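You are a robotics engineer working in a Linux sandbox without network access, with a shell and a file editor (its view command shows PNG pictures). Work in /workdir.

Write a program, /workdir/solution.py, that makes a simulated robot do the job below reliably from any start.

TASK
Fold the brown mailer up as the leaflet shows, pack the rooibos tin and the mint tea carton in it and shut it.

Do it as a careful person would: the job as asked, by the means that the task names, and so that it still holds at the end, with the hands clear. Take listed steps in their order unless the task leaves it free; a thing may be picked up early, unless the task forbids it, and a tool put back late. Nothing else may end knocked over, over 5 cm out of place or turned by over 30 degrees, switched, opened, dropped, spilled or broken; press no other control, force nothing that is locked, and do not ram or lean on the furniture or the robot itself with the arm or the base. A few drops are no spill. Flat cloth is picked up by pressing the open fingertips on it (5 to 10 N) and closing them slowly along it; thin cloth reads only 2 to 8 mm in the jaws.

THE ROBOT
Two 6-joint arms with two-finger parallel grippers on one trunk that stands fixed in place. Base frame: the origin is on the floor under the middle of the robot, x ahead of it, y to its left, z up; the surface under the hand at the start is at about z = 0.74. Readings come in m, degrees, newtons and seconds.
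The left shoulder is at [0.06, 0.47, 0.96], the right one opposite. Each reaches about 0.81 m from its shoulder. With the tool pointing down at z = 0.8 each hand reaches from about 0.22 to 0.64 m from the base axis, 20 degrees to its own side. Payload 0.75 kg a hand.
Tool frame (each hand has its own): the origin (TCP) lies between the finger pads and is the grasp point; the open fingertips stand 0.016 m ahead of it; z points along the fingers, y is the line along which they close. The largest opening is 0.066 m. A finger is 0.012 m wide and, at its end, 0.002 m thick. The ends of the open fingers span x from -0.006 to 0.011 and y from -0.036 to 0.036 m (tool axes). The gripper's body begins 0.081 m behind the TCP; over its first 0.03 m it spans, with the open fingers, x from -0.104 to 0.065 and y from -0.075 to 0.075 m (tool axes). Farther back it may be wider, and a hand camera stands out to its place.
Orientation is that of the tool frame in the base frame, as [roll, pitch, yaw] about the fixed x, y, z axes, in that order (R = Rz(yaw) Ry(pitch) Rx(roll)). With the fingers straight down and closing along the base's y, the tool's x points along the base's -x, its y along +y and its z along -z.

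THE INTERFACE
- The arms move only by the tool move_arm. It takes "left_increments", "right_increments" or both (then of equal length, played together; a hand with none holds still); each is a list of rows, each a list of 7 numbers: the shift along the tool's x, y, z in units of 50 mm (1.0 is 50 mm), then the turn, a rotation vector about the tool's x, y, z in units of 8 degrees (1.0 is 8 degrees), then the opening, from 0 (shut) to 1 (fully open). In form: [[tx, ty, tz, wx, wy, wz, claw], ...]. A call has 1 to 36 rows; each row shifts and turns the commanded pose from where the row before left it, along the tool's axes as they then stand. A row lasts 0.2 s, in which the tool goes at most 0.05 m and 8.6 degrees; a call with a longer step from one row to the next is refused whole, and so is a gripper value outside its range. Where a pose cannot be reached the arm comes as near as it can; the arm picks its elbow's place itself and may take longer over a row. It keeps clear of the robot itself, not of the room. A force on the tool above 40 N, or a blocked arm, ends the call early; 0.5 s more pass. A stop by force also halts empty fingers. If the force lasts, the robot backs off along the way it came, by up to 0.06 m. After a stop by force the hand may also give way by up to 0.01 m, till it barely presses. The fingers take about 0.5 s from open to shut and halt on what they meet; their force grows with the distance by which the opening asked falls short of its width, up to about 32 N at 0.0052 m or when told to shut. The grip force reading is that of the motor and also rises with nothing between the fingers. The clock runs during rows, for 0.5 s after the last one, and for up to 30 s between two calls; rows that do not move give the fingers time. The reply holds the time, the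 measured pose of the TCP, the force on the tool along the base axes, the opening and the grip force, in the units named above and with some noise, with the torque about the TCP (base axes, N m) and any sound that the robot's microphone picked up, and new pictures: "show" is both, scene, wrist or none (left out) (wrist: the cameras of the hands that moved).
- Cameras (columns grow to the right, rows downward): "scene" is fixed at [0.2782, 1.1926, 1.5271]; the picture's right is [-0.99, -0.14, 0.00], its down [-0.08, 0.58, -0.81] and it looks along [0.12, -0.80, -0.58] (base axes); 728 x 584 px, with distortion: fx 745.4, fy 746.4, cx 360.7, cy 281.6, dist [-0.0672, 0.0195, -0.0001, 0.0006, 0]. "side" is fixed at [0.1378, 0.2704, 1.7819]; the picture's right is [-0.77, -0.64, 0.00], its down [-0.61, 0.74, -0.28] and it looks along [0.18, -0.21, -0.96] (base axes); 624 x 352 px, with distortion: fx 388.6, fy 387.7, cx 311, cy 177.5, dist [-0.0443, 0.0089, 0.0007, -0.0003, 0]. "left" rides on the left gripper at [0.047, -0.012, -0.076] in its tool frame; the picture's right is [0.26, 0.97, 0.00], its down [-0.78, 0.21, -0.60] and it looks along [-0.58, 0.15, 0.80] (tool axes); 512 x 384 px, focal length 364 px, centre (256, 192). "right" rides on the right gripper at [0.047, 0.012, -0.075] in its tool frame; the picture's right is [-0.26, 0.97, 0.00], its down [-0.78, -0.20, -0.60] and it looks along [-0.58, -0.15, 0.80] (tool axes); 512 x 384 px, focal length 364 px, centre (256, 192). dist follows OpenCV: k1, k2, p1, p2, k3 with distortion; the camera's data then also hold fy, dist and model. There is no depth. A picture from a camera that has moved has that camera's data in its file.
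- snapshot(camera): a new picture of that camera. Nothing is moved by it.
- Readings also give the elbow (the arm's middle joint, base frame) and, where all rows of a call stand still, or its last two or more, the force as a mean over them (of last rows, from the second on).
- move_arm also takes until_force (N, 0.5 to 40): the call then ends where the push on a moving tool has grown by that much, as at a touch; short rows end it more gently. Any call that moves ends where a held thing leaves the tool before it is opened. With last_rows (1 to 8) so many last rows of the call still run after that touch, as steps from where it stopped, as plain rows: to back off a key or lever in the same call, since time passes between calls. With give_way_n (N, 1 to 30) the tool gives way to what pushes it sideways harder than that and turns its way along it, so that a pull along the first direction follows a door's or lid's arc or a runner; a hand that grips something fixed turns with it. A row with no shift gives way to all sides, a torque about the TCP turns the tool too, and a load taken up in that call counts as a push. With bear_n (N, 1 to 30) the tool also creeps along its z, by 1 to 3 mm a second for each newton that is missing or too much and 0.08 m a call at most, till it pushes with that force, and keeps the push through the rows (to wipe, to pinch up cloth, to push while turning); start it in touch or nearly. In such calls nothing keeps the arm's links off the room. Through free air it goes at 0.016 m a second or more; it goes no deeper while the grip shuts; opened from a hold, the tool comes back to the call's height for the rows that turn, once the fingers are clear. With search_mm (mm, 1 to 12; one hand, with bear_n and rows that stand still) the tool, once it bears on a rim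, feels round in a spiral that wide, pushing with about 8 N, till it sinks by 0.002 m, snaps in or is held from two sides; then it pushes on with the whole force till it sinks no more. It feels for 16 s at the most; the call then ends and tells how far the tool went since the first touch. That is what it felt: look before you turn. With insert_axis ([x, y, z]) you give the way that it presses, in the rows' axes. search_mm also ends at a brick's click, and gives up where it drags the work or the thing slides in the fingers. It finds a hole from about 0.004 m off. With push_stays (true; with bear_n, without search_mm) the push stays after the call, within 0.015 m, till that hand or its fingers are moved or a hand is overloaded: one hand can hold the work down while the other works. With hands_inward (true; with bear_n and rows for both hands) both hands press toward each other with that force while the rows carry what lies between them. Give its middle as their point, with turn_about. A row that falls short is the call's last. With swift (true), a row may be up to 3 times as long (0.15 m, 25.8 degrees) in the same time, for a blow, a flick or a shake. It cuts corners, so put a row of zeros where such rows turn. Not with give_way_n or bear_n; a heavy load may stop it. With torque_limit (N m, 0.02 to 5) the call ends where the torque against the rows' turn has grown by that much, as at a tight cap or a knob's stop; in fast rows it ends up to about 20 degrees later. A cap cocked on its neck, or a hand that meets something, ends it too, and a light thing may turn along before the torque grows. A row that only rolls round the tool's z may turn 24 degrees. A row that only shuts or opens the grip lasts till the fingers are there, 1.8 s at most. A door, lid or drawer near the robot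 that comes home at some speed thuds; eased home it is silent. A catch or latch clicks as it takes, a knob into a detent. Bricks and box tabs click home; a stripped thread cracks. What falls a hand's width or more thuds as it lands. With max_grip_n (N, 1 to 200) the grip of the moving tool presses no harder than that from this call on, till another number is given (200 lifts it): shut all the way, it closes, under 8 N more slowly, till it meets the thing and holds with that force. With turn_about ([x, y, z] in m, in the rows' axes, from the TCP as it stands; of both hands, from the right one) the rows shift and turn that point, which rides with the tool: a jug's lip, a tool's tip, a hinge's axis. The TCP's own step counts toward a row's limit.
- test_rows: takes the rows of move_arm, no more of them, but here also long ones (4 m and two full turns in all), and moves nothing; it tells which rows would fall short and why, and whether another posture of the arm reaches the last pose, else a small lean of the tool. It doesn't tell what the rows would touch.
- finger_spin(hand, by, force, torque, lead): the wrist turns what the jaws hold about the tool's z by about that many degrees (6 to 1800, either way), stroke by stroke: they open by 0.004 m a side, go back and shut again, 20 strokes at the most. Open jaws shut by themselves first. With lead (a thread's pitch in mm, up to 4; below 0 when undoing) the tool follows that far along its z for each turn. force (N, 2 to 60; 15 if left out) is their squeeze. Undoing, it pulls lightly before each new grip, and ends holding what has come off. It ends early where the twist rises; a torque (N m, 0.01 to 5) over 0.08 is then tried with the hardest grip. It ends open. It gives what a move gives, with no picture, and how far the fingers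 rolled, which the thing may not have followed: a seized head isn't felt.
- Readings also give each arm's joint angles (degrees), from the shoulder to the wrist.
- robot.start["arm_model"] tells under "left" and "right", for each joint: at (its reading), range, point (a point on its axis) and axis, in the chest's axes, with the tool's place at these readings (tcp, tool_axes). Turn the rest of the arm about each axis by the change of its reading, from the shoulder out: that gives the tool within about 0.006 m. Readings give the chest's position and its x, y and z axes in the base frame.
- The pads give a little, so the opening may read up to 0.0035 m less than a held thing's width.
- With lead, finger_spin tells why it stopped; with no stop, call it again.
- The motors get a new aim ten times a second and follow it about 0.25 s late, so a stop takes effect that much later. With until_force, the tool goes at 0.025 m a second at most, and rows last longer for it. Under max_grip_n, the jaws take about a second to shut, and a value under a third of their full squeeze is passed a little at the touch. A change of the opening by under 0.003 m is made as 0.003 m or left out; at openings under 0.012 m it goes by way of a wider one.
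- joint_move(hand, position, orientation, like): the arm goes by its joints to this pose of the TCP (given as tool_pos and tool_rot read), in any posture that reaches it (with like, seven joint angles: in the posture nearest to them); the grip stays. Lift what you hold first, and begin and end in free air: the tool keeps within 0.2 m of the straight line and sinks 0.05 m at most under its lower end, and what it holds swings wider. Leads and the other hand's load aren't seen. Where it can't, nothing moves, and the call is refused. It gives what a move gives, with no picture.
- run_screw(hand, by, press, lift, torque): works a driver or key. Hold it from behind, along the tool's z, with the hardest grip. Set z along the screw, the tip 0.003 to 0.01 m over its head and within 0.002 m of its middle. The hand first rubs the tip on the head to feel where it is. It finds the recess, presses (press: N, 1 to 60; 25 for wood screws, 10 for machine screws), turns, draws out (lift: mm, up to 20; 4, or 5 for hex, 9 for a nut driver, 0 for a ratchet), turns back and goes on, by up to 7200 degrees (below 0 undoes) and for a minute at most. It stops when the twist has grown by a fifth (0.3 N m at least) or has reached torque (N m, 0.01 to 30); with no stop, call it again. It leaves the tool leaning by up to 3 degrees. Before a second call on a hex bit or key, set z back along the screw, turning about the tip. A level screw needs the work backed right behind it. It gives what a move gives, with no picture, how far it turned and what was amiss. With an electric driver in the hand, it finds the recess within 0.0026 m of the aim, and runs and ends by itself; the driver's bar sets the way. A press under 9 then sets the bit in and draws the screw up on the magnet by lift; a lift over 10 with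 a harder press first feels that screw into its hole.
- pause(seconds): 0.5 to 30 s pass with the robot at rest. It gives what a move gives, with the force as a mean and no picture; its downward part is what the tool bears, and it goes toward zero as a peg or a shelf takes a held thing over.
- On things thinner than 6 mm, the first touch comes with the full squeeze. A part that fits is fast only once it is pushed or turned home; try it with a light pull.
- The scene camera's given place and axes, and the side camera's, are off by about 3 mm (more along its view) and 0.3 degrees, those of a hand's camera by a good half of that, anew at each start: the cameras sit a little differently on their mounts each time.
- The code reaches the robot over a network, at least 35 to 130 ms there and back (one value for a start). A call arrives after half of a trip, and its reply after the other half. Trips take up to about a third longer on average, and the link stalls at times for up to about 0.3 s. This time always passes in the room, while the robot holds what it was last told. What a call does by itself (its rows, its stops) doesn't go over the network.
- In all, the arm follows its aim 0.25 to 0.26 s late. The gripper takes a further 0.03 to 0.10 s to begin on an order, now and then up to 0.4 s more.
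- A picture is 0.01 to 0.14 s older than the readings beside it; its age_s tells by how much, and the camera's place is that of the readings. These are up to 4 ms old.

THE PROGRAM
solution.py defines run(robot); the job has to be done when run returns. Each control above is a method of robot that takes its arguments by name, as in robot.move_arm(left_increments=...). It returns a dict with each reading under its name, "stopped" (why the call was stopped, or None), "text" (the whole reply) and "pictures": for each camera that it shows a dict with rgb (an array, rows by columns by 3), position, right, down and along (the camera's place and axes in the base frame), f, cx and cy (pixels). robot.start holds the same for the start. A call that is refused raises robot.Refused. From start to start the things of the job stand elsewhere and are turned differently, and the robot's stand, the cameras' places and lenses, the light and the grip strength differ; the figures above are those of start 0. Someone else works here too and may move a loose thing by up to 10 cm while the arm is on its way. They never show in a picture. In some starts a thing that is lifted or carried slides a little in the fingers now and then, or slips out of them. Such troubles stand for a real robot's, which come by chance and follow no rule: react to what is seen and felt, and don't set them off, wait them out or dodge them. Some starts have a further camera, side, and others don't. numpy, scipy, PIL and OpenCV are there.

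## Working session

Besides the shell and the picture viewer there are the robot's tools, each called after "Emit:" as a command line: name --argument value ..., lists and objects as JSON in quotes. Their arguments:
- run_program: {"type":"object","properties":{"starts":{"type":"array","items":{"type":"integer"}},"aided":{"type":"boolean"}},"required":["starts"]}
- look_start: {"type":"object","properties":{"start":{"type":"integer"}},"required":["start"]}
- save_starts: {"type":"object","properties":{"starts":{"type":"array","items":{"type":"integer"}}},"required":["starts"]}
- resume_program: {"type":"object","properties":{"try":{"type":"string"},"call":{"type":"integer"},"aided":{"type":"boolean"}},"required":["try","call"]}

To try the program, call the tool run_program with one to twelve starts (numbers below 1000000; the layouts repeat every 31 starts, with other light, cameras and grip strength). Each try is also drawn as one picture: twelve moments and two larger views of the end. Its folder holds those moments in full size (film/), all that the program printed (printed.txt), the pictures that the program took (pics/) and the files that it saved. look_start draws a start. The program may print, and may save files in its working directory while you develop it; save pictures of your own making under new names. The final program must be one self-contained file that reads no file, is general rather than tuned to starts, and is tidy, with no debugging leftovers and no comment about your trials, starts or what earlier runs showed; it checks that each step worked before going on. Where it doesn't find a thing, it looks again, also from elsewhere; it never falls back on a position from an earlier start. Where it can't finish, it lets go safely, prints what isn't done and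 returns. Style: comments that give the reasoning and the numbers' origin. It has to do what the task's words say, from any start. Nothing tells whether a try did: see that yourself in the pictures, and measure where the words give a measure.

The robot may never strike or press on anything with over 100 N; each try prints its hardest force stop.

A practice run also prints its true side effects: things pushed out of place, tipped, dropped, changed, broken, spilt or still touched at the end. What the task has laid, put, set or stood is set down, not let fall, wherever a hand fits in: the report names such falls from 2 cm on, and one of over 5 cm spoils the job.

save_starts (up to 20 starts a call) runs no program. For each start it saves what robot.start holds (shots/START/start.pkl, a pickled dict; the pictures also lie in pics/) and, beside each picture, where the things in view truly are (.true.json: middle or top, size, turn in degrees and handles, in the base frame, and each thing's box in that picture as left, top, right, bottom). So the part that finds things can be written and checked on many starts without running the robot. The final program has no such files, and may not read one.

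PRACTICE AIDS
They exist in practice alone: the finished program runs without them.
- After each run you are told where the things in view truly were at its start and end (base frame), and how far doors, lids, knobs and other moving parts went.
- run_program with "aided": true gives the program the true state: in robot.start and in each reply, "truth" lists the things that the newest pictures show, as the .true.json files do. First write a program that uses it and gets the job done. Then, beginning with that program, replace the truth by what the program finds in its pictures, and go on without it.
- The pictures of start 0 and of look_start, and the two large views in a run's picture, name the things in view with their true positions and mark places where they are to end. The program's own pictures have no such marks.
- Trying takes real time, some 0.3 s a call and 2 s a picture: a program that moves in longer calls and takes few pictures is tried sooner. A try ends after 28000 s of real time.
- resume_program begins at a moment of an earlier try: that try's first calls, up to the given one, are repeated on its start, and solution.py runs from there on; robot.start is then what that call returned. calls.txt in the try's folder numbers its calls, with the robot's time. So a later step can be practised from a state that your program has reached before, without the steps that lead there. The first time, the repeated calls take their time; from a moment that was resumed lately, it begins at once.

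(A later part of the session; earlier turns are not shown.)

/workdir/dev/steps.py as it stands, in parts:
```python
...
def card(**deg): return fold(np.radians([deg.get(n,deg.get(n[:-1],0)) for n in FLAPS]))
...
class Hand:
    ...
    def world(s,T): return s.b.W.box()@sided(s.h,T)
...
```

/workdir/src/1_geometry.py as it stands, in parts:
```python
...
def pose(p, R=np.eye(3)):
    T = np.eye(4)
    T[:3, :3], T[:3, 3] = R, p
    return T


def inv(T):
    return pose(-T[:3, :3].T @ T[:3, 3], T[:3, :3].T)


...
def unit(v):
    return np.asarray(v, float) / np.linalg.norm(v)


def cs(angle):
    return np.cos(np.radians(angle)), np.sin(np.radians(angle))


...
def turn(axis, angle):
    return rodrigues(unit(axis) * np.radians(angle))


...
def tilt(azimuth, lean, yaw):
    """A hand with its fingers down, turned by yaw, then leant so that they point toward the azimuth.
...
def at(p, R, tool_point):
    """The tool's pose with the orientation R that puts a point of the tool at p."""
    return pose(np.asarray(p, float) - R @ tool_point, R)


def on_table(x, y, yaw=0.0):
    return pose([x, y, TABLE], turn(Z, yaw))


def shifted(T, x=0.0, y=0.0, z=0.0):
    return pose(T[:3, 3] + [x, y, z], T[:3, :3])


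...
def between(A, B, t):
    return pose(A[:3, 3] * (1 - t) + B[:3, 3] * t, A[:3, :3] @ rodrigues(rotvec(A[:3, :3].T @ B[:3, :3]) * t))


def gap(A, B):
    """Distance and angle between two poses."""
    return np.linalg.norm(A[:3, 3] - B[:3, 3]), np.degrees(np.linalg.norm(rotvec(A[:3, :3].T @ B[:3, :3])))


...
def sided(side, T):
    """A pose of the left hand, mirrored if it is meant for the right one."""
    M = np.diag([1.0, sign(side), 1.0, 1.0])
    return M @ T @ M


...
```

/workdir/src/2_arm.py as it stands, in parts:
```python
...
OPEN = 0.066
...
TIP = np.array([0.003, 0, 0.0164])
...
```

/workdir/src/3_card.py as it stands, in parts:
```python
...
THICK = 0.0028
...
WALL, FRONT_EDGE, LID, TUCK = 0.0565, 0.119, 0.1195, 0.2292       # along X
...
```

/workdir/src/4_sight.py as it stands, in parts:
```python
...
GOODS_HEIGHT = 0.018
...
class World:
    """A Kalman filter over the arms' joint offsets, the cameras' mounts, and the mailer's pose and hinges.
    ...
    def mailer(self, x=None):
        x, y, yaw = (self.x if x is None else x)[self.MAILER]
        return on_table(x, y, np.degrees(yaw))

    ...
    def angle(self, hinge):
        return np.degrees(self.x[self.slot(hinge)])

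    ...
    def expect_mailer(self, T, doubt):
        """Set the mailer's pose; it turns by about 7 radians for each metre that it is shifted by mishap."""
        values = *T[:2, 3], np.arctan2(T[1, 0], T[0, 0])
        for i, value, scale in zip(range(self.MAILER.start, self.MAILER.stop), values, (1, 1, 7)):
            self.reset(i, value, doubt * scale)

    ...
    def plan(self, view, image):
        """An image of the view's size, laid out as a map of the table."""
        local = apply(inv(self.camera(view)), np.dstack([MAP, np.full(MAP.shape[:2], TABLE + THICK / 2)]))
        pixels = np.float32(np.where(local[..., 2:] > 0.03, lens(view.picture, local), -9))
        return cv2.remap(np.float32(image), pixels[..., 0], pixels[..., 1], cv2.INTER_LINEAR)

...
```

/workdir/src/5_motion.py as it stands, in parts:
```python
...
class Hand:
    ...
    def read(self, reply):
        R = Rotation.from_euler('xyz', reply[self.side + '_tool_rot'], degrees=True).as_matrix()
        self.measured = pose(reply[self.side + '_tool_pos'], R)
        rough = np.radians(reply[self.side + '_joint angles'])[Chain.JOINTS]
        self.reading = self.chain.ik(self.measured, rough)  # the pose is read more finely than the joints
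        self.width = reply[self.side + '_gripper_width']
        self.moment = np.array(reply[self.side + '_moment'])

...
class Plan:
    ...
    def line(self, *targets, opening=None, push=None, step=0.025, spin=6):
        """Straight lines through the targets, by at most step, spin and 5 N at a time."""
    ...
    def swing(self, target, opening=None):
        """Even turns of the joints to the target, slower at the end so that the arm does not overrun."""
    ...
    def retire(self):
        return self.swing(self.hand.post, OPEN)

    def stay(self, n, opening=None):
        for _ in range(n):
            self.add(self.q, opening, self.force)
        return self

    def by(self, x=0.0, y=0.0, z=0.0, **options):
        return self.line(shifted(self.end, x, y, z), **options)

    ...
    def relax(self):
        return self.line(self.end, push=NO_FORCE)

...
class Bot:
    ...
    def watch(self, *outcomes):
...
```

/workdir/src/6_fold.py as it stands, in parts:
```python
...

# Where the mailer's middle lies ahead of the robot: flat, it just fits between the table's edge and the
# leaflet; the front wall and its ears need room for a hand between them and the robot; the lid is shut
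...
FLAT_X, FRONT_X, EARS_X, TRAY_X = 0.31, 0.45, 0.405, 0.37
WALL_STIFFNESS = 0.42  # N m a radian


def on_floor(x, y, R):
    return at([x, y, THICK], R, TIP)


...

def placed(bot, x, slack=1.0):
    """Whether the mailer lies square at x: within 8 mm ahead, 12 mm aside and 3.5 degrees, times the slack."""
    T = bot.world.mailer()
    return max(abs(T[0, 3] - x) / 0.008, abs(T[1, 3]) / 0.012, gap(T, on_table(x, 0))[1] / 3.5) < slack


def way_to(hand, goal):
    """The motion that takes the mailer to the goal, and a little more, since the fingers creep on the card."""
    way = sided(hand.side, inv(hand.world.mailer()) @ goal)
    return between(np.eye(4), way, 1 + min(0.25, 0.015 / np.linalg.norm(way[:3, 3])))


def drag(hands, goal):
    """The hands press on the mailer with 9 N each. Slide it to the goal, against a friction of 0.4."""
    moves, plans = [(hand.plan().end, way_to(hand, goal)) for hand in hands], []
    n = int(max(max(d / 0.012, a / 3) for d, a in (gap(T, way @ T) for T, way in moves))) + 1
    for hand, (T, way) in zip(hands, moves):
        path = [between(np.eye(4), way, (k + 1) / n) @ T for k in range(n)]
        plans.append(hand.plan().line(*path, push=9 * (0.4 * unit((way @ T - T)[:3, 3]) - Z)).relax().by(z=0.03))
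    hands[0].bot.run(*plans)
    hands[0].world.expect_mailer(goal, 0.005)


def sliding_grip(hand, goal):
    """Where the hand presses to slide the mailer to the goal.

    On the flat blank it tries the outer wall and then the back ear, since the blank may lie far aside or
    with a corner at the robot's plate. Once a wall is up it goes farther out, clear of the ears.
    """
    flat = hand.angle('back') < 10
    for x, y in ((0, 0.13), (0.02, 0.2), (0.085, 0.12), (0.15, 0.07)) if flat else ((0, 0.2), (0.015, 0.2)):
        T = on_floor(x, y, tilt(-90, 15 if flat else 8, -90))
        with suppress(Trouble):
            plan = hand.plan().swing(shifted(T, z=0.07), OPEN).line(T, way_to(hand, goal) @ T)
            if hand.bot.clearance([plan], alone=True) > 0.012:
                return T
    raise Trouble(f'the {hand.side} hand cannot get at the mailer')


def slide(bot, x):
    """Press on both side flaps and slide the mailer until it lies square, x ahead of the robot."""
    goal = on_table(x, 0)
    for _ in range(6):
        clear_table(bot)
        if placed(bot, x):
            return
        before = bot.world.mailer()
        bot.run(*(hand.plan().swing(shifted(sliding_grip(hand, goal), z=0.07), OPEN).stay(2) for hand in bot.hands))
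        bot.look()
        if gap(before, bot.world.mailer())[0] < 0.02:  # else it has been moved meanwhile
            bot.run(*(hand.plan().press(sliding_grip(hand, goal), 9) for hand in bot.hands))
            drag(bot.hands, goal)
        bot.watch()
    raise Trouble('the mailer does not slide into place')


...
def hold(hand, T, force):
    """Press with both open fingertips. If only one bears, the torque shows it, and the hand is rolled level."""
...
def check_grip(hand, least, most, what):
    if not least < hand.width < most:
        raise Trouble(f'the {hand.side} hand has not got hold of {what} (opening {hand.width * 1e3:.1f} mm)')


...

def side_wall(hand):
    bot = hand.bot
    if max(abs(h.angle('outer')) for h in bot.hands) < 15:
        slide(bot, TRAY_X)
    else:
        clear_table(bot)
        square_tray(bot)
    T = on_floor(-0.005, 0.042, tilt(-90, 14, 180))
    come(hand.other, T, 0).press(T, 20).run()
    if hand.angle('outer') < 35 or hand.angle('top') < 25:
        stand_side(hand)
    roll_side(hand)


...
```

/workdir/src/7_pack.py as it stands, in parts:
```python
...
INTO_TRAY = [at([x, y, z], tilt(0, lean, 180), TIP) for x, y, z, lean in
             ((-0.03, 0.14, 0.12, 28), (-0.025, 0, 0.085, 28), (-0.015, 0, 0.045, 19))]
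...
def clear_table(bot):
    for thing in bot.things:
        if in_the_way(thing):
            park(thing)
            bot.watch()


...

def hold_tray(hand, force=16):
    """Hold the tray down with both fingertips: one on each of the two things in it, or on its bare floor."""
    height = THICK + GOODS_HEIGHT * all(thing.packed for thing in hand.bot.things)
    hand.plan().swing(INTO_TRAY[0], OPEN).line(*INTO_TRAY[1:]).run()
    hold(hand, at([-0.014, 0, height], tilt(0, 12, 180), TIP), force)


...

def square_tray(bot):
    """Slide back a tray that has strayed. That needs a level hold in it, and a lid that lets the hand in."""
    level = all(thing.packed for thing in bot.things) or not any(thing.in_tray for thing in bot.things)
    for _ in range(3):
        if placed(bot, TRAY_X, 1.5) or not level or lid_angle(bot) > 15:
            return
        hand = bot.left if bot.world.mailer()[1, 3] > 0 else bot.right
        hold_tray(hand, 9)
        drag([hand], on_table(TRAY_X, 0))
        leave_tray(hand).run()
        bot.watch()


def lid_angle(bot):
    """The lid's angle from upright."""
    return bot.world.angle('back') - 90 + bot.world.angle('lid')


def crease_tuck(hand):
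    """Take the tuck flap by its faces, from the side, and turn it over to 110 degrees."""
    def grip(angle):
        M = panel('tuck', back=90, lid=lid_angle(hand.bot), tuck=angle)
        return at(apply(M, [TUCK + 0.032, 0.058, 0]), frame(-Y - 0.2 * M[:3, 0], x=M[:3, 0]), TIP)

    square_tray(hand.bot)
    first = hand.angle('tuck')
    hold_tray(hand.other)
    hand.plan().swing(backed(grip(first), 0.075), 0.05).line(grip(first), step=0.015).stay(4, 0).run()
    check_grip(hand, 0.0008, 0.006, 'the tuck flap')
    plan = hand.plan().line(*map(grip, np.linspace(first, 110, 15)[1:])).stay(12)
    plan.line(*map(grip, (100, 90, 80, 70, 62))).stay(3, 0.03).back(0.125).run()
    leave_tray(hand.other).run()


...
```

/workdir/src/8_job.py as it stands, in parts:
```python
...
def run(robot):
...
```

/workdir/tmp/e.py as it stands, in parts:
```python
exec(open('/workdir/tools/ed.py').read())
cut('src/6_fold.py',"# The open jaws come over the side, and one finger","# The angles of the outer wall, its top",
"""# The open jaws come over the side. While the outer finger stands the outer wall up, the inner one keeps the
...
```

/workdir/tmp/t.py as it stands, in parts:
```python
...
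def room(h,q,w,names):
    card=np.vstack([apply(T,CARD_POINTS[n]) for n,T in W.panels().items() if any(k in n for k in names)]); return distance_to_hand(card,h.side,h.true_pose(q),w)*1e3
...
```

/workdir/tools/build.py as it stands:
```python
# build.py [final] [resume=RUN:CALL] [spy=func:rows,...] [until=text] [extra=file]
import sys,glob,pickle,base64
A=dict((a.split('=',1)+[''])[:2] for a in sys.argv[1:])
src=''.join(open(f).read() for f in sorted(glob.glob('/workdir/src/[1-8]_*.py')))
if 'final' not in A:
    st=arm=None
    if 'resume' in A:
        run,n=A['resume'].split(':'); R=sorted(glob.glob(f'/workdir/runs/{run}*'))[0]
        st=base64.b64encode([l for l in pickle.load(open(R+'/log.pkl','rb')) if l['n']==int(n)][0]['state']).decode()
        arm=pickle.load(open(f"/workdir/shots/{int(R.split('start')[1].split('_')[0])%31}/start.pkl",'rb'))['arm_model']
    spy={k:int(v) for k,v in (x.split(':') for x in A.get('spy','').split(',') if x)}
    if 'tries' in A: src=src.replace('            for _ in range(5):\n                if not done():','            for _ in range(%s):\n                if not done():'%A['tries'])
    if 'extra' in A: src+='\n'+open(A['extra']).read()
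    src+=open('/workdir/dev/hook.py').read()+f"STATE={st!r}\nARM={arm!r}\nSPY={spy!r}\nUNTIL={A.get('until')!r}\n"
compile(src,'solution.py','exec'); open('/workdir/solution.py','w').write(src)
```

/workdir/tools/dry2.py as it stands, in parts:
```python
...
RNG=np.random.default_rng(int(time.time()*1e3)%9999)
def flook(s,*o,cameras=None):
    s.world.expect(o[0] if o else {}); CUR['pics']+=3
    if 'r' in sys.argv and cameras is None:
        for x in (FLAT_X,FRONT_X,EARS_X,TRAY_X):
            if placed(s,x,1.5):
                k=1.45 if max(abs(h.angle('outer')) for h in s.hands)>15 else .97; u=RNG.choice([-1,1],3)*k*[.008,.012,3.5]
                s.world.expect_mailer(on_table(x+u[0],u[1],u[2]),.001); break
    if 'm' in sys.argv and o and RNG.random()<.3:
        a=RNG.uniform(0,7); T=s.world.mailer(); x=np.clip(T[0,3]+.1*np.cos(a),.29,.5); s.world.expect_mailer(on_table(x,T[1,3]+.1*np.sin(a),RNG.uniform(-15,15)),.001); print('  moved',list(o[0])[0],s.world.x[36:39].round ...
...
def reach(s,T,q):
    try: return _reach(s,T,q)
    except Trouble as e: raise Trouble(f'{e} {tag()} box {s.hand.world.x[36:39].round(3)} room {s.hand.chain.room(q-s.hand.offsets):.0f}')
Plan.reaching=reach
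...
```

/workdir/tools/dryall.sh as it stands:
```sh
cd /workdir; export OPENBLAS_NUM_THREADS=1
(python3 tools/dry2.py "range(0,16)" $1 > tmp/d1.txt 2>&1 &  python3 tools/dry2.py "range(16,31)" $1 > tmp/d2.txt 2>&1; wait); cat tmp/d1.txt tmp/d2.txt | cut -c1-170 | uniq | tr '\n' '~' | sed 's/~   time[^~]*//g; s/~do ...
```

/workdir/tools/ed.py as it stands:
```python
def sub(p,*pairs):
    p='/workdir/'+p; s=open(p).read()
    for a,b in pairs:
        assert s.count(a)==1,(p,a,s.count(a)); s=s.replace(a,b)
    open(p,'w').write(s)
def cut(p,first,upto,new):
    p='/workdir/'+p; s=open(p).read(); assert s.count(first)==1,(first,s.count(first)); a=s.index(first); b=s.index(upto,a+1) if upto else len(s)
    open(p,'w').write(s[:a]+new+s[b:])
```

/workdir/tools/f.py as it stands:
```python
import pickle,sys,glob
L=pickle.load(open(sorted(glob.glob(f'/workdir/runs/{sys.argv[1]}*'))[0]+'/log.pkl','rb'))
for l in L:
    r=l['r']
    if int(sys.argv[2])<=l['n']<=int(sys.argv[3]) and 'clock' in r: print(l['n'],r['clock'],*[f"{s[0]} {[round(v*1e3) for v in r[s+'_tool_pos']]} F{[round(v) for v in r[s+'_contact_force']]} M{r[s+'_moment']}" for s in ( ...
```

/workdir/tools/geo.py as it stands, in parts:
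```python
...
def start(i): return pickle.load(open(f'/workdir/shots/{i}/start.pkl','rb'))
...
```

```bash
cd /workdir; for r in 085_start8 085_start9 085_start6; do echo $r; grep -E -B3 -A3 "drag<square_tray" runs/$r/out.txt | grep -v "^--" | cut -c1-150 | head -24; done; python3 tools/f.py 085_start8 212 217 r;  python3 tools/f.py 085_start9 228 233 r
```

```text
085_start8
== roll the left wall in from #244 t=663
#245 hold_tray<square_tray r -24 3 61 w65.6
#246 hold<hold_tray r -20 3 19 e 1 3 1 w65.6
#247 drag<square_tray r 20 -20 51 w65.6 | box(367 2 5) back=89
#248 square_tray<side_wall r -2 251 121 w65.6
#249 watch<square_tray l -1 247 117 e -1 -3 -3 w65.9 r -0 250 121 w65.6
  look ok le+ri+sc mis 0.00 1s box(369 2 5) err(2 -0 0) Lbear=95/89
#268 hold<hold_tray l -20 -2 18 w65.9 | box(365 -4 6)
#269 hold<hold_tray l -20 -3 18 w65.9
#270 hold<hold_tray l -21 -2 18 w65.7
#271 drag<square_tray l -18 2 48 e 0 -4 -1 w66.0 | box(363 2 4)
#272 square_tray<pack l -2 247 119 e -2 -3 -1 w66.0
#273 watch<square_tray l -0 247 121 w66.0 r -0 250 119 w65.6
  look ok le+ri+sc mis 0.00 1s box(365 3 4) err(2 1 -0)
== fold the tuck flap from #332 t=860
#333 hold_tray<square_tray r -20 2 60 e 3 2 0 w66.0
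#334 hold<hold_tray r -18 2 37 w66.0
#335 drag<square_tray r -21 -31 68 w66.0 | rooi(368 49 3 179) mint(366 -6 3 179) box(369 -12 5)
#336 square_tray<crease_tuck r -0 250 121 w66.0
#337 watch<square_tray l -0 247 117 w66.0 r 0 250 121 w66.0
  look ok le+ri+sc mis 0.00 1s box(371 -11 5) err(2 1 0)
#374 hold_tray<square_tray l -21 -2 58 w65.8
#375 hold<hold_tray l -19 -2 36 w65.9
#376 hold<hold_tray l -19 -1 36 w66.0
085_start9
== roll the left wall in from #260 t=692
#261 hold_tray<square_tray r -23 0 62 w66.0
#262 hold<hold_tray r -21 2 16 w66.0 | box(346 5 6)
#263 drag<square_tray r 7 4 50 w66.0 | box(367 3 5)
#264 square_tray<side_wall r -1 249 119 w66.0
#265 watch<square_tray l -1 248 121 w66.0 r -1 249 120 w66.0
  look ok le+ri+sc mis 0.00 1s box(368 3 5) err(1 0 0)
== pack the rooibos tin from #281 t=749
#282 hold_tray<square_tray l -22 -2 63 e 1 -2 4 w66.0
#283 hold<hold_tray l -19 -1 20 w65.6
#284 drag<square_tray l -15 -4 51 w66.0 | box(365 1 4)
#285 square_tray<pack l -2 249 122 w66.0
#286 watch<square_tray l -0 249 121 w66.0 r 0 249 119 w65.6
  look ok le+ri+sc mis 0.00 1s box(366 2 4) err(1 1 -0)
085_start6
== roll the right wall in from #252 t=643
#253 hold_tray<square_tray l -20 2 61 w66.0 | back=85
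#254 hold<hold_tray l -17 2 17 w66.0
#255 drag<square_tray l 15 -11 49 w66.0 | box(378 -1 -5) back=82
#256 square_tray<side_wall l 0 248 120 w66.0
#257 watch<square_tray l -1 250 120 w66.0 r -1 253 120 w66.0
  look ok le+ri+sc mis 0.00 1s box(372 -3 -5) err(-6 -2 0) Rfear=97/90 Rtop=39/28 Rinner=61/72
== roll the right wall in from #280 t=711
#281 hold_tray<square_tray l -21 3 61 w66.0
#282 hold<hold_tray l -19 3 17 w66.0
#283 drag<square_tray l 9 -1 50 w66.0 | box(380 -3 -5) front=87 back=82
#284 square_tray<side_wall l -1 250 119 w66.0
#285 watch<square_tray l -0 248 121 w66.0 r -1 250 117 w66.0
  look ok le+ri+sc mis 0.00 1s box(373 -5 -6) err(-7 -2 -1) Rfear=95/90 Rtop=40/28 Rinner=61/72
#289 hold_tray<square_tray l -23 0 63 e 1 0 4 w66.0
#290 hold<hold_tray l -20 2 17 w66.0
#291 drag<square_tray l -23 2 51 w66.0 | box(378 0 -5) front=82
#292 square_tray<side_wall l -0 250 120 w66.0
#293 watch<square_tray l 1 250 122 w66.0 r -2 250 118 w66.0
  look ok le+ri+sc mis 0.00 1s box(371 -1 -5) err(-7 -1 -0) Rtop=40/28 Rinner=61/72
== roll the right wall in from #315 t=796
#316 hold_tray<square_tray l -22 1 61 w66.0
#317 hold<hold_tray l -21 2 17 w66.0
#318 drag<square_tray l 12 -8 51 w66.0 | box(379 -4 -7)
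212 564.8 r [375, -99, 788] F[-3, -7, 9] M[0.63, 0.06, 0.18] 
213 566.5 r [374, -98, 788] F[-4, -12, 10] M[1.17, -0.1, 0.28] 
214 569.7 r [338, -145, 872] F[4, 11, -4] M[-0.1, 0.0, -0.19] 
215 574.5 r [357, -258, 860] F[10, 4, -2] M[-0.11, 0.05, 0.03] 
228 593.1 r [375, -83, 788] F[-3, -8, 12] M[0.59, -0.07, 0.2] 
229 594.7 r [376, -82, 788] F[-3, -12, 10] M[1.09, -0.08, 0.34] 
230 597.9 r [336, -126, 872] F[3, 10, -3] M[-0.18, 0.03, -0.18] 
231 602.8 r [356, -244, 857] F[6, 3, -5] M[-0.02, -0.06, 0.02] 
```

```bash
cd /workdir; export OPENBLAS_NUM_THREADS=1; python3 - <<'E'
exec(open('tools/ed.py').read())
p='src/6_fold.py'
cut(p,'def placed(bot','def sliding_grip(','''def placed(bot, x, slack=1.0):
    """Whether the mailer lies square at x: within 6 mm ahead, 8 mm aside and 2.5 degrees, times the slack."""
    T = bot.world.mailer()
    return max(abs(T[0, 3] - x) / 0.006, abs(T[1, 3]) / 0.008, gap(T, on_table(x, 0))[1] / 2.5) < slack


def way_to(hand, goal):
    """The motion that takes the mailer to the goal, and a little more, since the fingers creep on the card."""
    way = sided(hand.side, inv(hand.world.mailer()) @ goal)
    return between(np.eye(4), way, 1 + min(0.25, 0.02 / np.linalg.norm(way[:3, 3])))


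def drag(bot, goal):
    """The hands press on the mailer with 9 N each. Slide it to the goal, against a friction of 0.4."""
    moves, plans = [(hand.plan().end, way_to(hand, goal)) for hand in bot.hands], []
    n = int(max(max(d / 0.01, a / 3) for d, a in (gap(T, way @ T) for T, way in moves))) + 1
    for hand, (T, way) in zip(bot.hands, moves):
        path = [between(np.eye(4), way, (k + 1) / n) @ T for k in range(n)]
        plans.append(hand.plan().line(*path, push=9 * (0.4 * unit((way @ T - T)[:3, 3]) - Z)).relax().by(z=0.03))
    bot.run(*plans)
    bot.world.expect_mailer(goal, 0.005)


''')
sub(p,("""    for _ in range(6):
        clear_table(bot)
        if placed(bot, x):""","""    for slack in (1, 1, 1, 1.2, 1.4, 1.6, 1.8):
        clear_table(bot)
        if placed(bot, x, slack):"""),("drag(bot.hands, goal)","drag(bot, goal)"),
("def side_wall(hand):",'''def square_tray(bot):
    """Take a tray that has strayed by its front wall and draw it back, unless the lid leans over that wall."""
    for slack in (1.2, 1.5, 2):
        if placed(bot, TRAY_X, slack) or lid_angle(bot) > 15:
            return
        hand = bot.left if bot.world.mailer()[1, 3] > 0 else bot.right
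        T = at([-WALL - 0.042 * cs(hand.angle('front'))[0], 0.025, 0.042], tilt(0, 0, -90), TIP)
        way_in = shifted(T, y=0.12, z=0.09), shifted(T, z=0.08), shifted(T, z=0.03)
        hand.plan().swing(way_in[0], 0.04).line(*way_in[1:]).line(T, step=0.01).stay(5, 0).run()
        check_grip(hand, 0.0008, 0.006, 'the front wall')
        bot.world.expect_mailer(on_table(TRAY_X, 0), 0.005)
        hand.plan().line(shifted(T, z=0.002), step=0.01, spin=3).line(T).stay(2).stay(3, 0.03).line(*way_in[::-1]).run()
        bot.watch()


def side_wall(hand):'''),
("def on_floor(x, y, R):",'''def lid_angle(bot):
    """The lid's angle from upright."""
    return bot.world.angle('back') - 90 + bot.world.angle('lid')


def on_floor(x, y, R):'''))
p='src/7_pack.py'
cut(p,'def hold_tray(hand','def crease_tuck(','''def hold_tray(hand):
    """Hold the tray down with a fingertip on each of the two things in it."""
    hand.plan().swing(INTO_TRAY[0], OPEN).line(*INTO_TRAY[1:]).run()
    hold(hand, at([-0.014, 0, THICK + GOODS_HEIGHT], tilt(0, 12, 180), TIP), 16)


def leave_tray(hand):
    return hand.plan().relax().line(*INTO_TRAY[::-1]).retire()


''')
sub('tools/dry2.py',("k=1.45 if max(abs(h.angle('outer')) for h in s.hands)>15 else .97; u=RNG.choice([-1,1],3)*k*[.008,.012,3.5]","k=1.19 if max(abs(h.angle('outer')) for h in s.hands)>15 else .99; u=RNG.choice([-1,1],3)*k*[.006,.008,2.5]"),
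 ("room {s.hand.chain.room(q-s.hand.offsets):.0f}'","q {np.degrees(q-s.hand.offsets).round()}'"),
 ("if placed(s,x,1.5):","if placed(s,x,1.5) and not any(t.in_tray for t in s.things):"))
E
time sh tools/dryall.sh r | grep -v OK | grep -v "^start [0-9]* \(tin\|mint\)" | sed 's/trouble: the //' | uniq | cut -c1-170 | head -50; python3 -c "
exec(open('/workdir/tools/env2.py').read())
print(np.degrees(World(start(0)).chain['left'].limits).T)"
```

```text
right hand cannot reach [ 0.557 -0.099  0.82 ] line:134/lift_front:267 box [ 0.456 -0.008  0.043] q [20. 69. 45. 72. 75. 96.]
plate 18 table 46 j5     roll_side:414/side_wall:466 r 52 q 63 36 104 -61 37 -68 |q5| 7 jump 18 room 13 clr 5 card 1000
plate 18 table 46 j5     roll_side:414/side_wall:466 r 52 q 63 35 103 -61 35 -64 |q5| 6 jump 18 room 17 clr 5 card 1000
right hand cannot reach [ 0.557 -0.083  0.82 ] line:134/lift_front:267 box [0.456 0.008 0.043] q [ 21.  71.  42.  67.  79. 102.]
plate 30 table 46 j5     roll_side:414/side_wall:466 r 52 q 61 37 103 -65 41 -66 |q5| 13 jump 16 room 17 clr 5 card 1000
right hand cannot reach [ 0.557 -0.083  0.82 ] line:134/lift_front:267 box [0.456 0.008 0.043] q [ 22.  70.  42.  74.  74. 102.]
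plate 18 table 46 j5     roll_side:414/side_wall:466 r 52 q 63 35 105 -59 36 -64 |q5| 6 jump 18 room 17 clr 5 card 1000
plate 2 table 20 j1     lift_front:265 l 33 q 76 43 100 -76 56 -137 |q5| 50 jump 4 room 27 clr 2 card 1000
plate 2 table 20 j1     lift_front:265 l 33 q 77 44 101 -78 58 -136 |q5| 52 jump 4 room 26 clr 2 card 1000
[[-175. -104.    2. -175. -105. -175.]
 [ 175.   70.  178.  175.  126.  175.]]
real	1m56.525s
user	3m39.863s
sys	0m0.652s
```

```bash
cd /workdir; export OPENBLAS_NUM_THREADS=1; python3 - <<'E'
exec(open('tools/ed.py').read())
p='src/6_fold.py'
cut(p,"# Where the mailer's middle lies ahead","WALL_STIFFNESS","""# Where the mailer lies for each step. Flat, it just fits between the table's edge and the leaflet. The front
# wall and its ears need room for a hand between them and the robot, while the other hand still reaches the
# lid. The lid is shut with a hand behind the back wall, which has to be in reach.
FOR_BACK, FOR_FRONT, FOR_EARS, FOR_TRAY = on_table(0.31, 0), on_table(0.45, 0, -2), on_table(0.405, 0), on_table(0.37, 0)
""")
cut(p,'def placed(bot','def way_to(','''def placed(bot, goal, slack):
    """Whether the mailer lies at the goal: within 6 mm ahead, 8 mm aside and 2.5 degrees, times the slack."""
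    T = bot.world.mailer()
    return max(*abs(T - goal)[:2, 3] / [0.006, 0.008], gap(T, goal)[1] / 2.5) < slack


''')
sub(p,('''def slide(bot, x):
    """Press on both side flaps and slide the mailer until it lies square, x ahead of the robot."""
    goal = on_table(x, 0)
''','''def slide(bot, goal):
    """Press on both side flaps and slide the mailer until it lies at the goal."""
'''),("placed(bot, x, slack)","placed(bot, goal, slack)"))
import re
for p in ('src/6_fold.py','src/7_pack.py'):
    s=open(p).read()
    s=re.sub(r'on_table\((\w+)_X, 0\)',r'\1_X',s)
    for a,b in (('FLAT_X','FOR_BACK'),('FRONT_X','FOR_FRONT'),('EARS_X','FOR_EARS'),('TRAY_X','FOR_TRAY')): s=s.replace(a,b)
    open(p,'w').write(s)
sub('tools/dry2.py',("(FLAT_X,FRONT_X,EARS_X,TRAY_X)","(FOR_BACK,FOR_FRONT,FOR_EARS,FOR_TRAY)"),("on_table(x+u[0],u[1],u[2])","x@pose([u[0],u[1],0],turn(Z,u[2]))"))
E
grep -n "FOR_" src/*.py | cut -c1-140; time sh tools/dryall.sh r | grep -v OK | grep -v "^start [0-9]* \(tin\|mint\)" | sed 's/trouble: the //' | uniq | cut -c1-170 | grep -v "roll_side.*jump 1" | head -50
```

```text
src/6_fold.py:14:FOR_BACK, FOR_FRONT, FOR_EARS, FOR_TRAY = on_table(0.31, 0), on_table(0.45, 0, -2), on_table(0.405, 0), on_table(0.37, 0)
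src/6_fold.py:202:    slide(bot, FOR_BACK)
src/6_fold.py:263:    slide(bot, FOR_FRONT)
src/6_fold.py:276:    slide(bot, FOR_FRONT)
src/6_fold.py:318:    slide(hand.bot, FOR_EARS)
src/6_fold.py:442:        if placed(bot, FOR_TRAY, slack) or lid_angle(bot) > 15:
src/6_fold.py:449:        bot.world.expect_mailer(FOR_TRAY, 0.005)
src/6_fold.py:457:        slide(bot, FOR_TRAY)
src/7_pack.py:165:            paint_blank(area, between(bot.world.mailer(), FOR_BACK, t), 1.04)
real	1m56.483s
user	3m44.459s
sys	0m0.447s
```

```bash
cd /workdir; export OPENBLAS_NUM_THREADS=1; time sh tools/dryall.sh m > tmp/m.txt; grep -v "^plate" tmp/m.txt | grep -B1 "trouble\|not done" | grep -v "^--" | sed 's/trouble: the //' | uniq | cut -c1-170 | head -60
```

```text
  moved lid [ 0.47 -0.   -0.06]
left hand cannot reach [0.449 0.008 0.933] line:134/curl_tuck:325/shut_lid:348 box [ 0.47  -0.003 -0.059] q [ 44.  58.  23.  18.  97. -46.] OK
  moved left outer [ 0.44  0.08 -0.15]
left hand cannot reach [0.476 0.268 0.845] swing:140/roll_side:412/side_wall:465 box [ 0.435  0.076 -0.148] q [  15.   23.  109.   43.   38. -180.]
  moved left outer [0.29 0.02 0.15]
trouble: collide roll_side:413/side_wall:465 -25
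  moved right outer [ 0.44  0.06 -0.13]
trouble: collide roll_side:413/side_wall:465 -20
  moved left outer [ 0.47  0.02 -0.23]
left hand cannot reach [0.51  0.125 0.82 ] line:134/follow_cage:404/roll_side:412 box [ 0.467  0.023 -0.23 ] q [  31.   38.   87.   34.   33. -176.] OK
  moved right outer [ 0.5  -0.12 -0.  ]
right hand cannot reach [ 0.511 -0.316  0.845] swing:140/roll_side:412/side_wall:465 box [ 0.5   -0.12  -0.001] q [   9.   24.  106.   42.   38. -177.]
  moved right outer [ 0.29 -0.03 -0.02]
trouble: collide roll_side:413/side_wall:465 -25
  moved left wing [0.39 0.06 0.17]
right hand cannot reach [0.38  0.054 0.844] line:134/come:87/back_wall:209 box [0.393 0.056 0.173] q [  59.   68.   17.   -0.   95. -131.]
  moved right outer [ 0.46  0.05 -0.2 ]
trouble: collide roll_side:413/side_wall:465 -15
  moved left outer [ 0.43 -0.08  0.19]
trouble: collide stand_side:395/side_wall:464 -6 tin drawn
  moved right outer [ 0.33 -0.09 -0.04]
right hand cannot reach [ 0.318 -0.349  0.763] line:134/stand_side:387/side_wall:464 box [ 0.333 -0.093 -0.036] q [  -5.   28.  141.   76.   47. -174.]
  moved right outer [ 0.29  0.06 -0.25]
right hand cannot reach [ 0.216 -0.202  0.809] swing:140/stand_side:386/side_wall:464 box [ 0.29   0.06  -0.253] q [  47.   11.  157.  144.   35. -180.]
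  moved right outer [ 0.42 -0.09 -0.11]
right hand cannot reach [ 0.412 -0.282  0.845] swing:140/roll_side:412/side_wall:465 box [ 0.421 -0.086 -0.106] q [  19.   11.  128.   51.   23. -174.]
  moved back [0.29 0.02 0.18]
left hand cannot get at the mailer
  moved back [ 0.29 -0.06  0.26]
left hand cannot get at the mailer
  moved left outer [ 0.41 -0.09  0.24]
trouble: collide roll_side:413/side_wall:465 -22
  moved left outer [ 0.29 -0.03 -0.11]
trouble: collide roll_side:413/side_wall:465 -19
  moved left outer [ 0.38 -0.1  -0.14]
trouble: collide roll_side:413/side_wall:465 -22 OK
  moved right outer [ 0.29 -0.01 -0.25]
trouble: collide roll_side:413/side_wall:465 -25
  moved right outer [ 0.32 -0.09 -0.01]
right hand cannot reach [ 0.308 -0.344  0.77 ] line:134/stand_side:387/side_wall:464 box [ 0.317 -0.085 -0.015] q [  -4.   26.  142.   76.   47. -173.]
  moved left outer [ 0.29 -0.04  0.25]
left hand cannot reach [0.219 0.22  0.809] swing:140/stand_side:386/side_wall:464 box [ 0.29  -0.043  0.245] q [  42.   10.  159.  138.   36. -180.]
  moved left wing [0.31 0.1  0.06]
right hand cannot reach [0.302 0.079 0.847] line:134/come:87/back_wall:209 box [0.314 0.1   0.064] q [  66.   76.    1.   -0.  103. -117.]
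  moved left outer [ 0.29  0.06 -0.08]
left hand cannot reach [0.305 0.314 0.763] line:134/stand_side:387/side_wall:464 box [ 0.29   0.057 -0.079] q [   3.   28.  140.   77.   46. -173.] OK
  moved right outer [ 0.32 -0.09  0.14]
right hand cannot reach [ 0.351 -0.222  0.832] line:134/follow_cage:404/roll_side:412 box [ 0.319 -0.086  0.138] q [ 32.  11. 132.  58.  20. 173.]
  moved lid [ 0.3   0.07 -0.1 ]
trouble: collide curl_tuck:336/shut_lid:348 -8 OK
  moved right outer [0.46 0.04 0.08]
trouble: collide roll_side:413/side_wall:465 -3
  moved lid [ 0.29 -0.   -0.25]
trouble: collide curl_tuck:336/shut_lid:348 -8
  moved right outer [ 0.35 -0.1   0.08]
right hand cannot reach [ 0.375 -0.257  0.834] line:134/follow_cage:404/roll_side:412 box [ 0.351 -0.098  0.078] q [ 24.  11. 131.  57.  24. 173.]
  moved lid [ 0.47 -0.   -0.08]
left hand cannot reach [0.449 0.009 0.933] line:134/curl_tuck:325/shut_lid:348 box [ 0.47  -0.002 -0.077] q [ 44.  59.  21.  18.  99. -46.]
  moved right outer [0.41 0.09 0.22]
trouble: collide roll_side:413/side_wall:465 -21 OK
real	2m5.535s
user	4m7.200s
sys	0m0.501s
```

```bash
cd /workdir; grep -v "^plate" tmp/m.txt | grep -B3 "not done" | grep -v "^--" | sed 's/trouble: the //' | uniq | cut -c1-150 | head -40; grep -c "^start" tmp/m.txt; python3 tools/build.py
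```

```text
31
```

Emit:
run_program --starts '[11,13,14,15,16,17,19,20,22,24,25,27]' --aided true

```text
start 11: the program ran to its end; ended at 844 s after 347 calls; force stops 0; side effects: none; picture: runs/087_start11/film.png
truly, at the start (base frame, m): brown mailer middle [0.354, 0.094, 0.741], turned -83.0 degrees; rooibos tin middle [0.331, 0.455, 0.749], turned -171.0 degrees; brown mailer inside top [0.358, 0.095, 0.743], turned -83.0 degrees; mint tea carton middle [0.4, -0.228, 0.749], turned -47.0 degrees; brown mailer right outer wall middle [0.37, -0.035, 0.741], turned to -0.0 degrees (shut 90.0, open 0.0); brown mailer right wall top middle [0.374, -0.069, 0.741], turned to 0.0 degrees (shut 90.0, open 0.0); brown mailer right front ear middle [0.282, -0.035, 0.741], turned to -0.0 degrees (shut 90.0, open 0.0); brown mailer right inner wall middle [0.378, -0.103, 0.741], turned to 0.0 degrees (shut 90.0, open 0.0); brown mailer left inner wall middle [0.33, 0.292, 0.741], turned to 0.0 degrees (shut 90.0, open 0.0); brown mailer right back ear middle [0.454, -0.014, 0.741], turned to 0.0 degrees (shut 90.0, open 0.0); brown mailer left wall top middle [0.334, 0.258, 0.741], turned to 0.0 degrees (shut 90.0, open 0.0); brown mailer left back ear middle [0.425, 0.224, 0.741], turned to 0.0 degrees (shut 90.0, open 0.0); brown mailer front wall middle [0.267, 0.084, 0.741], turned to 0.0 degrees (shut 90.0, open 0.0); brown mailer left outer wall middle [0.338, 0.224, 0.741], turned to -0.0 degrees (shut 90.0, open 0.0); brown mailer left lid wing middle [0.514, 0.225, 0.741], turned to 0.0 degrees (shut 90.0, open 0.0); brown mailer back wall middle [0.441, 0.105, 0.741], turned to -0.0 degrees (shut 90.0, open 0.0)
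truly, at the end (base frame, m): brown mailer middle [0.37, 0.001, 0.741], turned -91.0 degrees; rooibos tin middle [0.377, 0.038, 0.752], turned -1.0 degrees; brown mailer inside top [0.374, 0.001, 0.743], turned -91.0 degrees; mint tea carton middle [0.377, -0.03, 0.752], turned -1.0 degrees; brown mailer right lid wing middle [0.427, -0.11, 0.86], turned to 0.4 degrees (shut 90.0, open 0.0); brown mailer left lid wing middle [0.43, 0.11, 0.86], turned to 2.2 degrees (shut 90.0, open 0.0); brown mailer right wall top middle [0.368, -0.094, 0.805], turned to 80.2 degrees (shut 90.0, open 0.0); brown mailer left wall top middle [0.372, 0.096, 0.805], turned to 80.3 degrees (shut 90.0, open 0.0); brown mailer right outer wall middle [0.368, -0.097, 0.773], turned to 89.6 degrees (shut 90.0, open 0.0); brown mailer left outer wall middle [0.372, 0.1, 0.773], turned to 89.6 degrees (shut 90.0, open 0.0); brown mailer right inner wall middle [0.369, -0.09, 0.775], turned to 99.1 degrees (shut 90.0, open 0.0); brown mailer right back ear middle [0.4, -0.094, 0.772], turned to 89.5 degrees (shut 90.0, open 0.0); brown mailer left front ear middle [0.34, 0.097, 0.772], turned to 89.7 degrees (shut 90.0, open 0.0); brown mailer left inner wall middle [0.372, 0.093, 0.775], turned to 99.0 degrees (shut 90.0, open 0.0); brown mailer right front ear middle [0.337, -0.093, 0.772], turned to 89.5 degrees (shut 90.0, open 0.0); brown mailer left back ear middle [0.403, 0.096, 0.772], turned to 89.6 degrees (shut 90.0, open 0.0)
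truly, parts that move: brown mailer right outer wall turns from 90 (shut) to 0 (open) degrees: -0 at the start, -0 to 91.1 on the way, 89.6 at the end; brown mailer right wall top turns from 90 (shut) to 0 (open) degrees: 0 at the start, -0.1 to 94.8 on the way, 80.2 at the end; brown mailer right front ear turns from 90 (shut) to 0 (open) degrees: -0 at the start, -39.4 to 172 on the way, 89.5 at the end; brown mailer right inner wall turns from 90 (shut) to 0 (open) degrees: 0 at the start, -0.2 to 108.6 on the way, 99.1 at the end; brown mailer left inner wall turns from 90 (shut) to 0 (open) degrees: 0 at the start, -0.1 to 110.8 on the way, 99 at the end; brown mailer right back ear turns from 90 (shut) to 0 (open) degrees: 0 at the start, -13.5 to 172 on the way, 89.5 at the end; brown mailer left wall top turns from 90 (shut) to 0 (open) degrees: 0 at the start, -1.7 to 99 on the way, 80.3 at the end; brown mailer left back ear turns from 90 (shut) to 0 (open) degrees: 0 at the start, -27.3 to 162.6 on the way, 89.6 at the end

start 13: the program ran to its end; ended at 769 s after 317 calls; force stops 0; side effects: none; picture: runs/087_start13/film.png
truly, at the start (base frame, m): brown mailer middle [0.292, 0.003, 0.741], turned -104.0 degrees; rooibos tin middle [0.378, 0.35, 0.749], turned 60.0 degrees; brown mailer inside top [0.296, 0.002, 0.743], turned -104.0 degrees; mint tea carton middle [0.375, -0.289, 0.749], turned 169.0 degrees; brown mailer right back ear middle [0.346, -0.135, 0.741], turned to 0.0 degrees (shut 90.0, open 0.0); brown mailer right outer wall middle [0.26, -0.123, 0.741], turned to -0.0 degrees (shut 90.0, open 0.0); brown mailer right wall top middle [0.251, -0.157, 0.741], turned to 0.0 degrees (shut 90.0, open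 0.0); brown mailer right inner wall middle [0.242, -0.19, 0.741], turned to 0.0 degrees (shut 90.0, open 0.0); brown mailer right lid wing middle [0.434, -0.147, 0.741], turned to 0.0 degrees (shut 90.0, open 0.0); brown mailer left outer wall middle [0.324, 0.129, 0.741], turned to -0.0 degrees (shut 90.0, open 0.0); brown mailer left wall top middle [0.333, 0.163, 0.741], turned to 0.0 degrees (shut 90.0, open 0.0); brown mailer left inner wall middle [0.341, 0.196, 0.741], turned to 0.0 degrees (shut 90.0, open 0.0); brown mailer back wall middle [0.377, -0.019, 0.741], turned to -0.0 degrees (shut 90.0, open 0.0); brown mailer left front ear middle [0.238, 0.141, 0.741], turned to -0.0 degrees (shut 90.0, open 0.0); brown mailer right front ear middle [0.178, -0.091, 0.741], turned to -0.0 degrees (shut 90.0, open 0.0); brown mailer left back ear middle [0.406, 0.098, 0.741], turned to 0.0 degrees (shut 90.0, open 0.0)
truly, at the end (base frame, m): brown mailer middle [0.368, 0.003, 0.741], turned -90.0 degrees; rooibos tin middle [0.374, 0.038, 0.752], turned 0.0 degrees; brown mailer inside top [0.372, 0.003, 0.743], turned -90.0 degrees; mint tea carton middle [0.369, -0.03, 0.752], turned 180.0 degrees; brown mailer right lid wing middle [0.425, -0.108, 0.86], turned to 0.2 degrees (shut 90.0, open 0.0); brown mailer left lid wing middle [0.425, 0.113, 0.86], turned to 2.5 degrees (shut 90.0, open 0.0); brown mailer right wall top middle [0.367, -0.092, 0.805], turned to 86.1 degrees (shut 90.0, open 0.0); brown mailer left wall top middle [0.368, 0.098, 0.804], turned to 90.5 degrees (shut 90.0, open 0.0); brown mailer right outer wall middle [0.367, -0.095, 0.773], turned to 89.6 degrees (shut 90.0, open 0.0); brown mailer left outer wall middle [0.368, 0.102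, 0.773], turned to 89.6 degrees (shut 90.0, open 0.0); brown mailer right back ear middle [0.399, -0.092, 0.772], turned to 89.5 degrees (shut 90.0, open 0.0); brown mailer right inner wall middle [0.367, -0.088, 0.774], turned to 93.2 degrees (shut 90.0, open 0.0); brown mailer right front ear middle [0.335, -0.092, 0.772], turned to 89.5 degrees (shut 90.0, open 0.0); brown mailer left front ear middle [0.336, 0.098, 0.772], turned to 89.6 degrees (shut 90.0, open 0.0); brown mailer left inner wall middle [0.368, 0.094, 0.773], turned to 88.8 degrees (shut 90.0, open 0.0); brown mailer left back ear middle [0.4, 0.098, 0.772], turned to 89.6 degrees (shut 90.0, open 0.0)
truly, parts that move: brown mailer right back ear turns from 90 (shut) to 0 (open) degrees: 0 at the start, -13.2 to 172 on the way, 89.5 at the end; brown mailer right outer wall turns from 90 (shut) to 0 (open) degrees: -0 at the start, -0 to 91.1 on the way, 89.6 at the end; brown mailer right wall top turns from 90 (shut) to 0 (open) degrees: 0 at the start, -1 to 97.1 on the way, 86.1 at the end; brown mailer right inner wall turns from 90 (shut) to 0 (open) degrees: 0 at the start, -0.1 to 109.4 on the way, 93.2 at the end; brown mailer right lid wing turns from 90 (shut) to 0 (open) degrees: 0 at the start, 0 to 0.3 on the way, 0.2 at the end; brown mailer left outer wall turns from 90 (shut) to 0 (open) degrees: -0 at the start, -0 to 90.6 on the way, 89.6 at the end; brown mailer left wall top turns from 90 (shut) to 0 (open) degrees: 0 at the start, -0.1 to 99 on the way, 90.5 at the end; brown mailer left inner wall turns from 90 (shut) to 0 (open) degrees: 0 at the start, 0 to 110.3 on the way, 88.8 at the end

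start 14: the program ran to its end; ended at 145 s after 75 calls; force stops 0; side effects: mailer right front ear is still touched; mailer right dust is still touched; mailer right back ear is still touched; picture: runs/087_start14/film.png
truly, at the start (base frame, m): brown mailer middle [0.298, 0.042, 0.741], turned -121.0 degrees; rooibos tin middle [0.253, 0.346, 0.749], turned 160.0 degrees; brown mailer inside top [0.302, 0.04, 0.743], turned -121.0 degrees; mint tea carton middle [0.378, -0.339, 0.749], turned -125.0 degrees; brown mailer left wall top middle [0.383, 0.183, 0.741], turned to 0.0 degrees (shut 90.0, open 0.0); brown mailer left inner wall middle [0.401, 0.212, 0.741], turned to 0.0 degrees (shut 90.0, open 0.0); brown mailer left outer wall middle [0.366, 0.153, 0.741], turned to -0.0 degrees (shut 90.0, open 0.0); brown mailer left front ear middle [0.286, 0.189, 0.741], turned to -0.0 degrees (shut 90.0, open 0.0); brown mailer left back ear middle [0.435, 0.1, 0.741], turned to 0.0 degrees (shut 90.0, open 0.0); brown mailer right back ear middle [0.311, -0.106, 0.741], turned to 0.0 degrees (shut 90.0, open 0.0); brown mailer right outer wall middle [0.231, -0.07, 0.741], turned to -0.0 degrees (shut 90.0, open 0.0); brown mailer right wall top middle [0.213, -0.1, 0.741], turned to 0.0 degrees (shut 90.0, open 0.0); brown mailer right inner wall middle [0.196, -0.129, 0.741], turned to 0.0 degrees (shut 90.0, open 0.0); brown mailer front wall middle [0.223, 0.087, 0.741], turned to 0.0 degrees (shut 90.0, open 0.0); brown mailer back wall middle [0.374, -0.004, 0.741], turned to -0.0 degrees (shut 90.0, open 0.0); brown mailer right lid wing middle [0.391, -0.143, 0.741], turned to 0.0 degrees (shut 90.0, open 0.0)
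truly, at the end (base frame, m): brown mailer middle [0.308, -0.105, 0.776], turned -119.0 degrees; rooibos tin middle [0.253, 0.346, 0.749], turned 160.0 degrees; brown mailer inside top [0.31, -0.106, 0.78], turned -119.0 degrees; mint tea carton middle [0.375, -0.392, 0.749], turned 1.0 degrees; brown mailer right back ear middle [0.308, -0.242, 0.833], turned to 7.4 degrees (shut 90.0, open 0.0); brown mailer right lid wing middle [0.379, -0.269, 0.88], turned to -19.6 degrees (shut 90.0, open 0.0); brown mailer right outer wall middle [0.245, -0.219, 0.777], turned to 0.9 degrees (shut 90.0, open 0.0); brown mailer right wall top middle [0.228, -0.25, 0.777], turned to -0.6 degrees (shut 90.0, open 0.0); brown mailer back wall middle [0.368, -0.138, 0.831], turned to 3.2 degrees (shut 90.0, open 0.0); brown mailer right inner wall middle [0.212, -0.28, 0.777], turned to -0.4 degrees (shut 90.0, open 0.0); brown mailer lid middle [0.427, -0.171, 0.886], turned to -2.3 degrees (shut 90.0, open 0.0); brown mailer right front ear middle [0.198, -0.172, 0.771], turned to 47.9 degrees (shut 90.0, open 0.0); brown mailer tuck flap middle [0.484, -0.202, 0.937], turned to -0.0 degrees (shut 90.0, open 0.0); brown mailer front wall middle [0.244, -0.07, 0.755], turned to 61.5 degrees (shut 90.0, open 0.0); brown mailer left inner wall middle [0.402, 0.07, 0.778], turned to 0.1 degrees (shut 90.0, open 0.0); brown mailer left wall top middle [0.386, 0.04, 0.777], turned to 0.2 degrees (shut 90.0, open 0.0)
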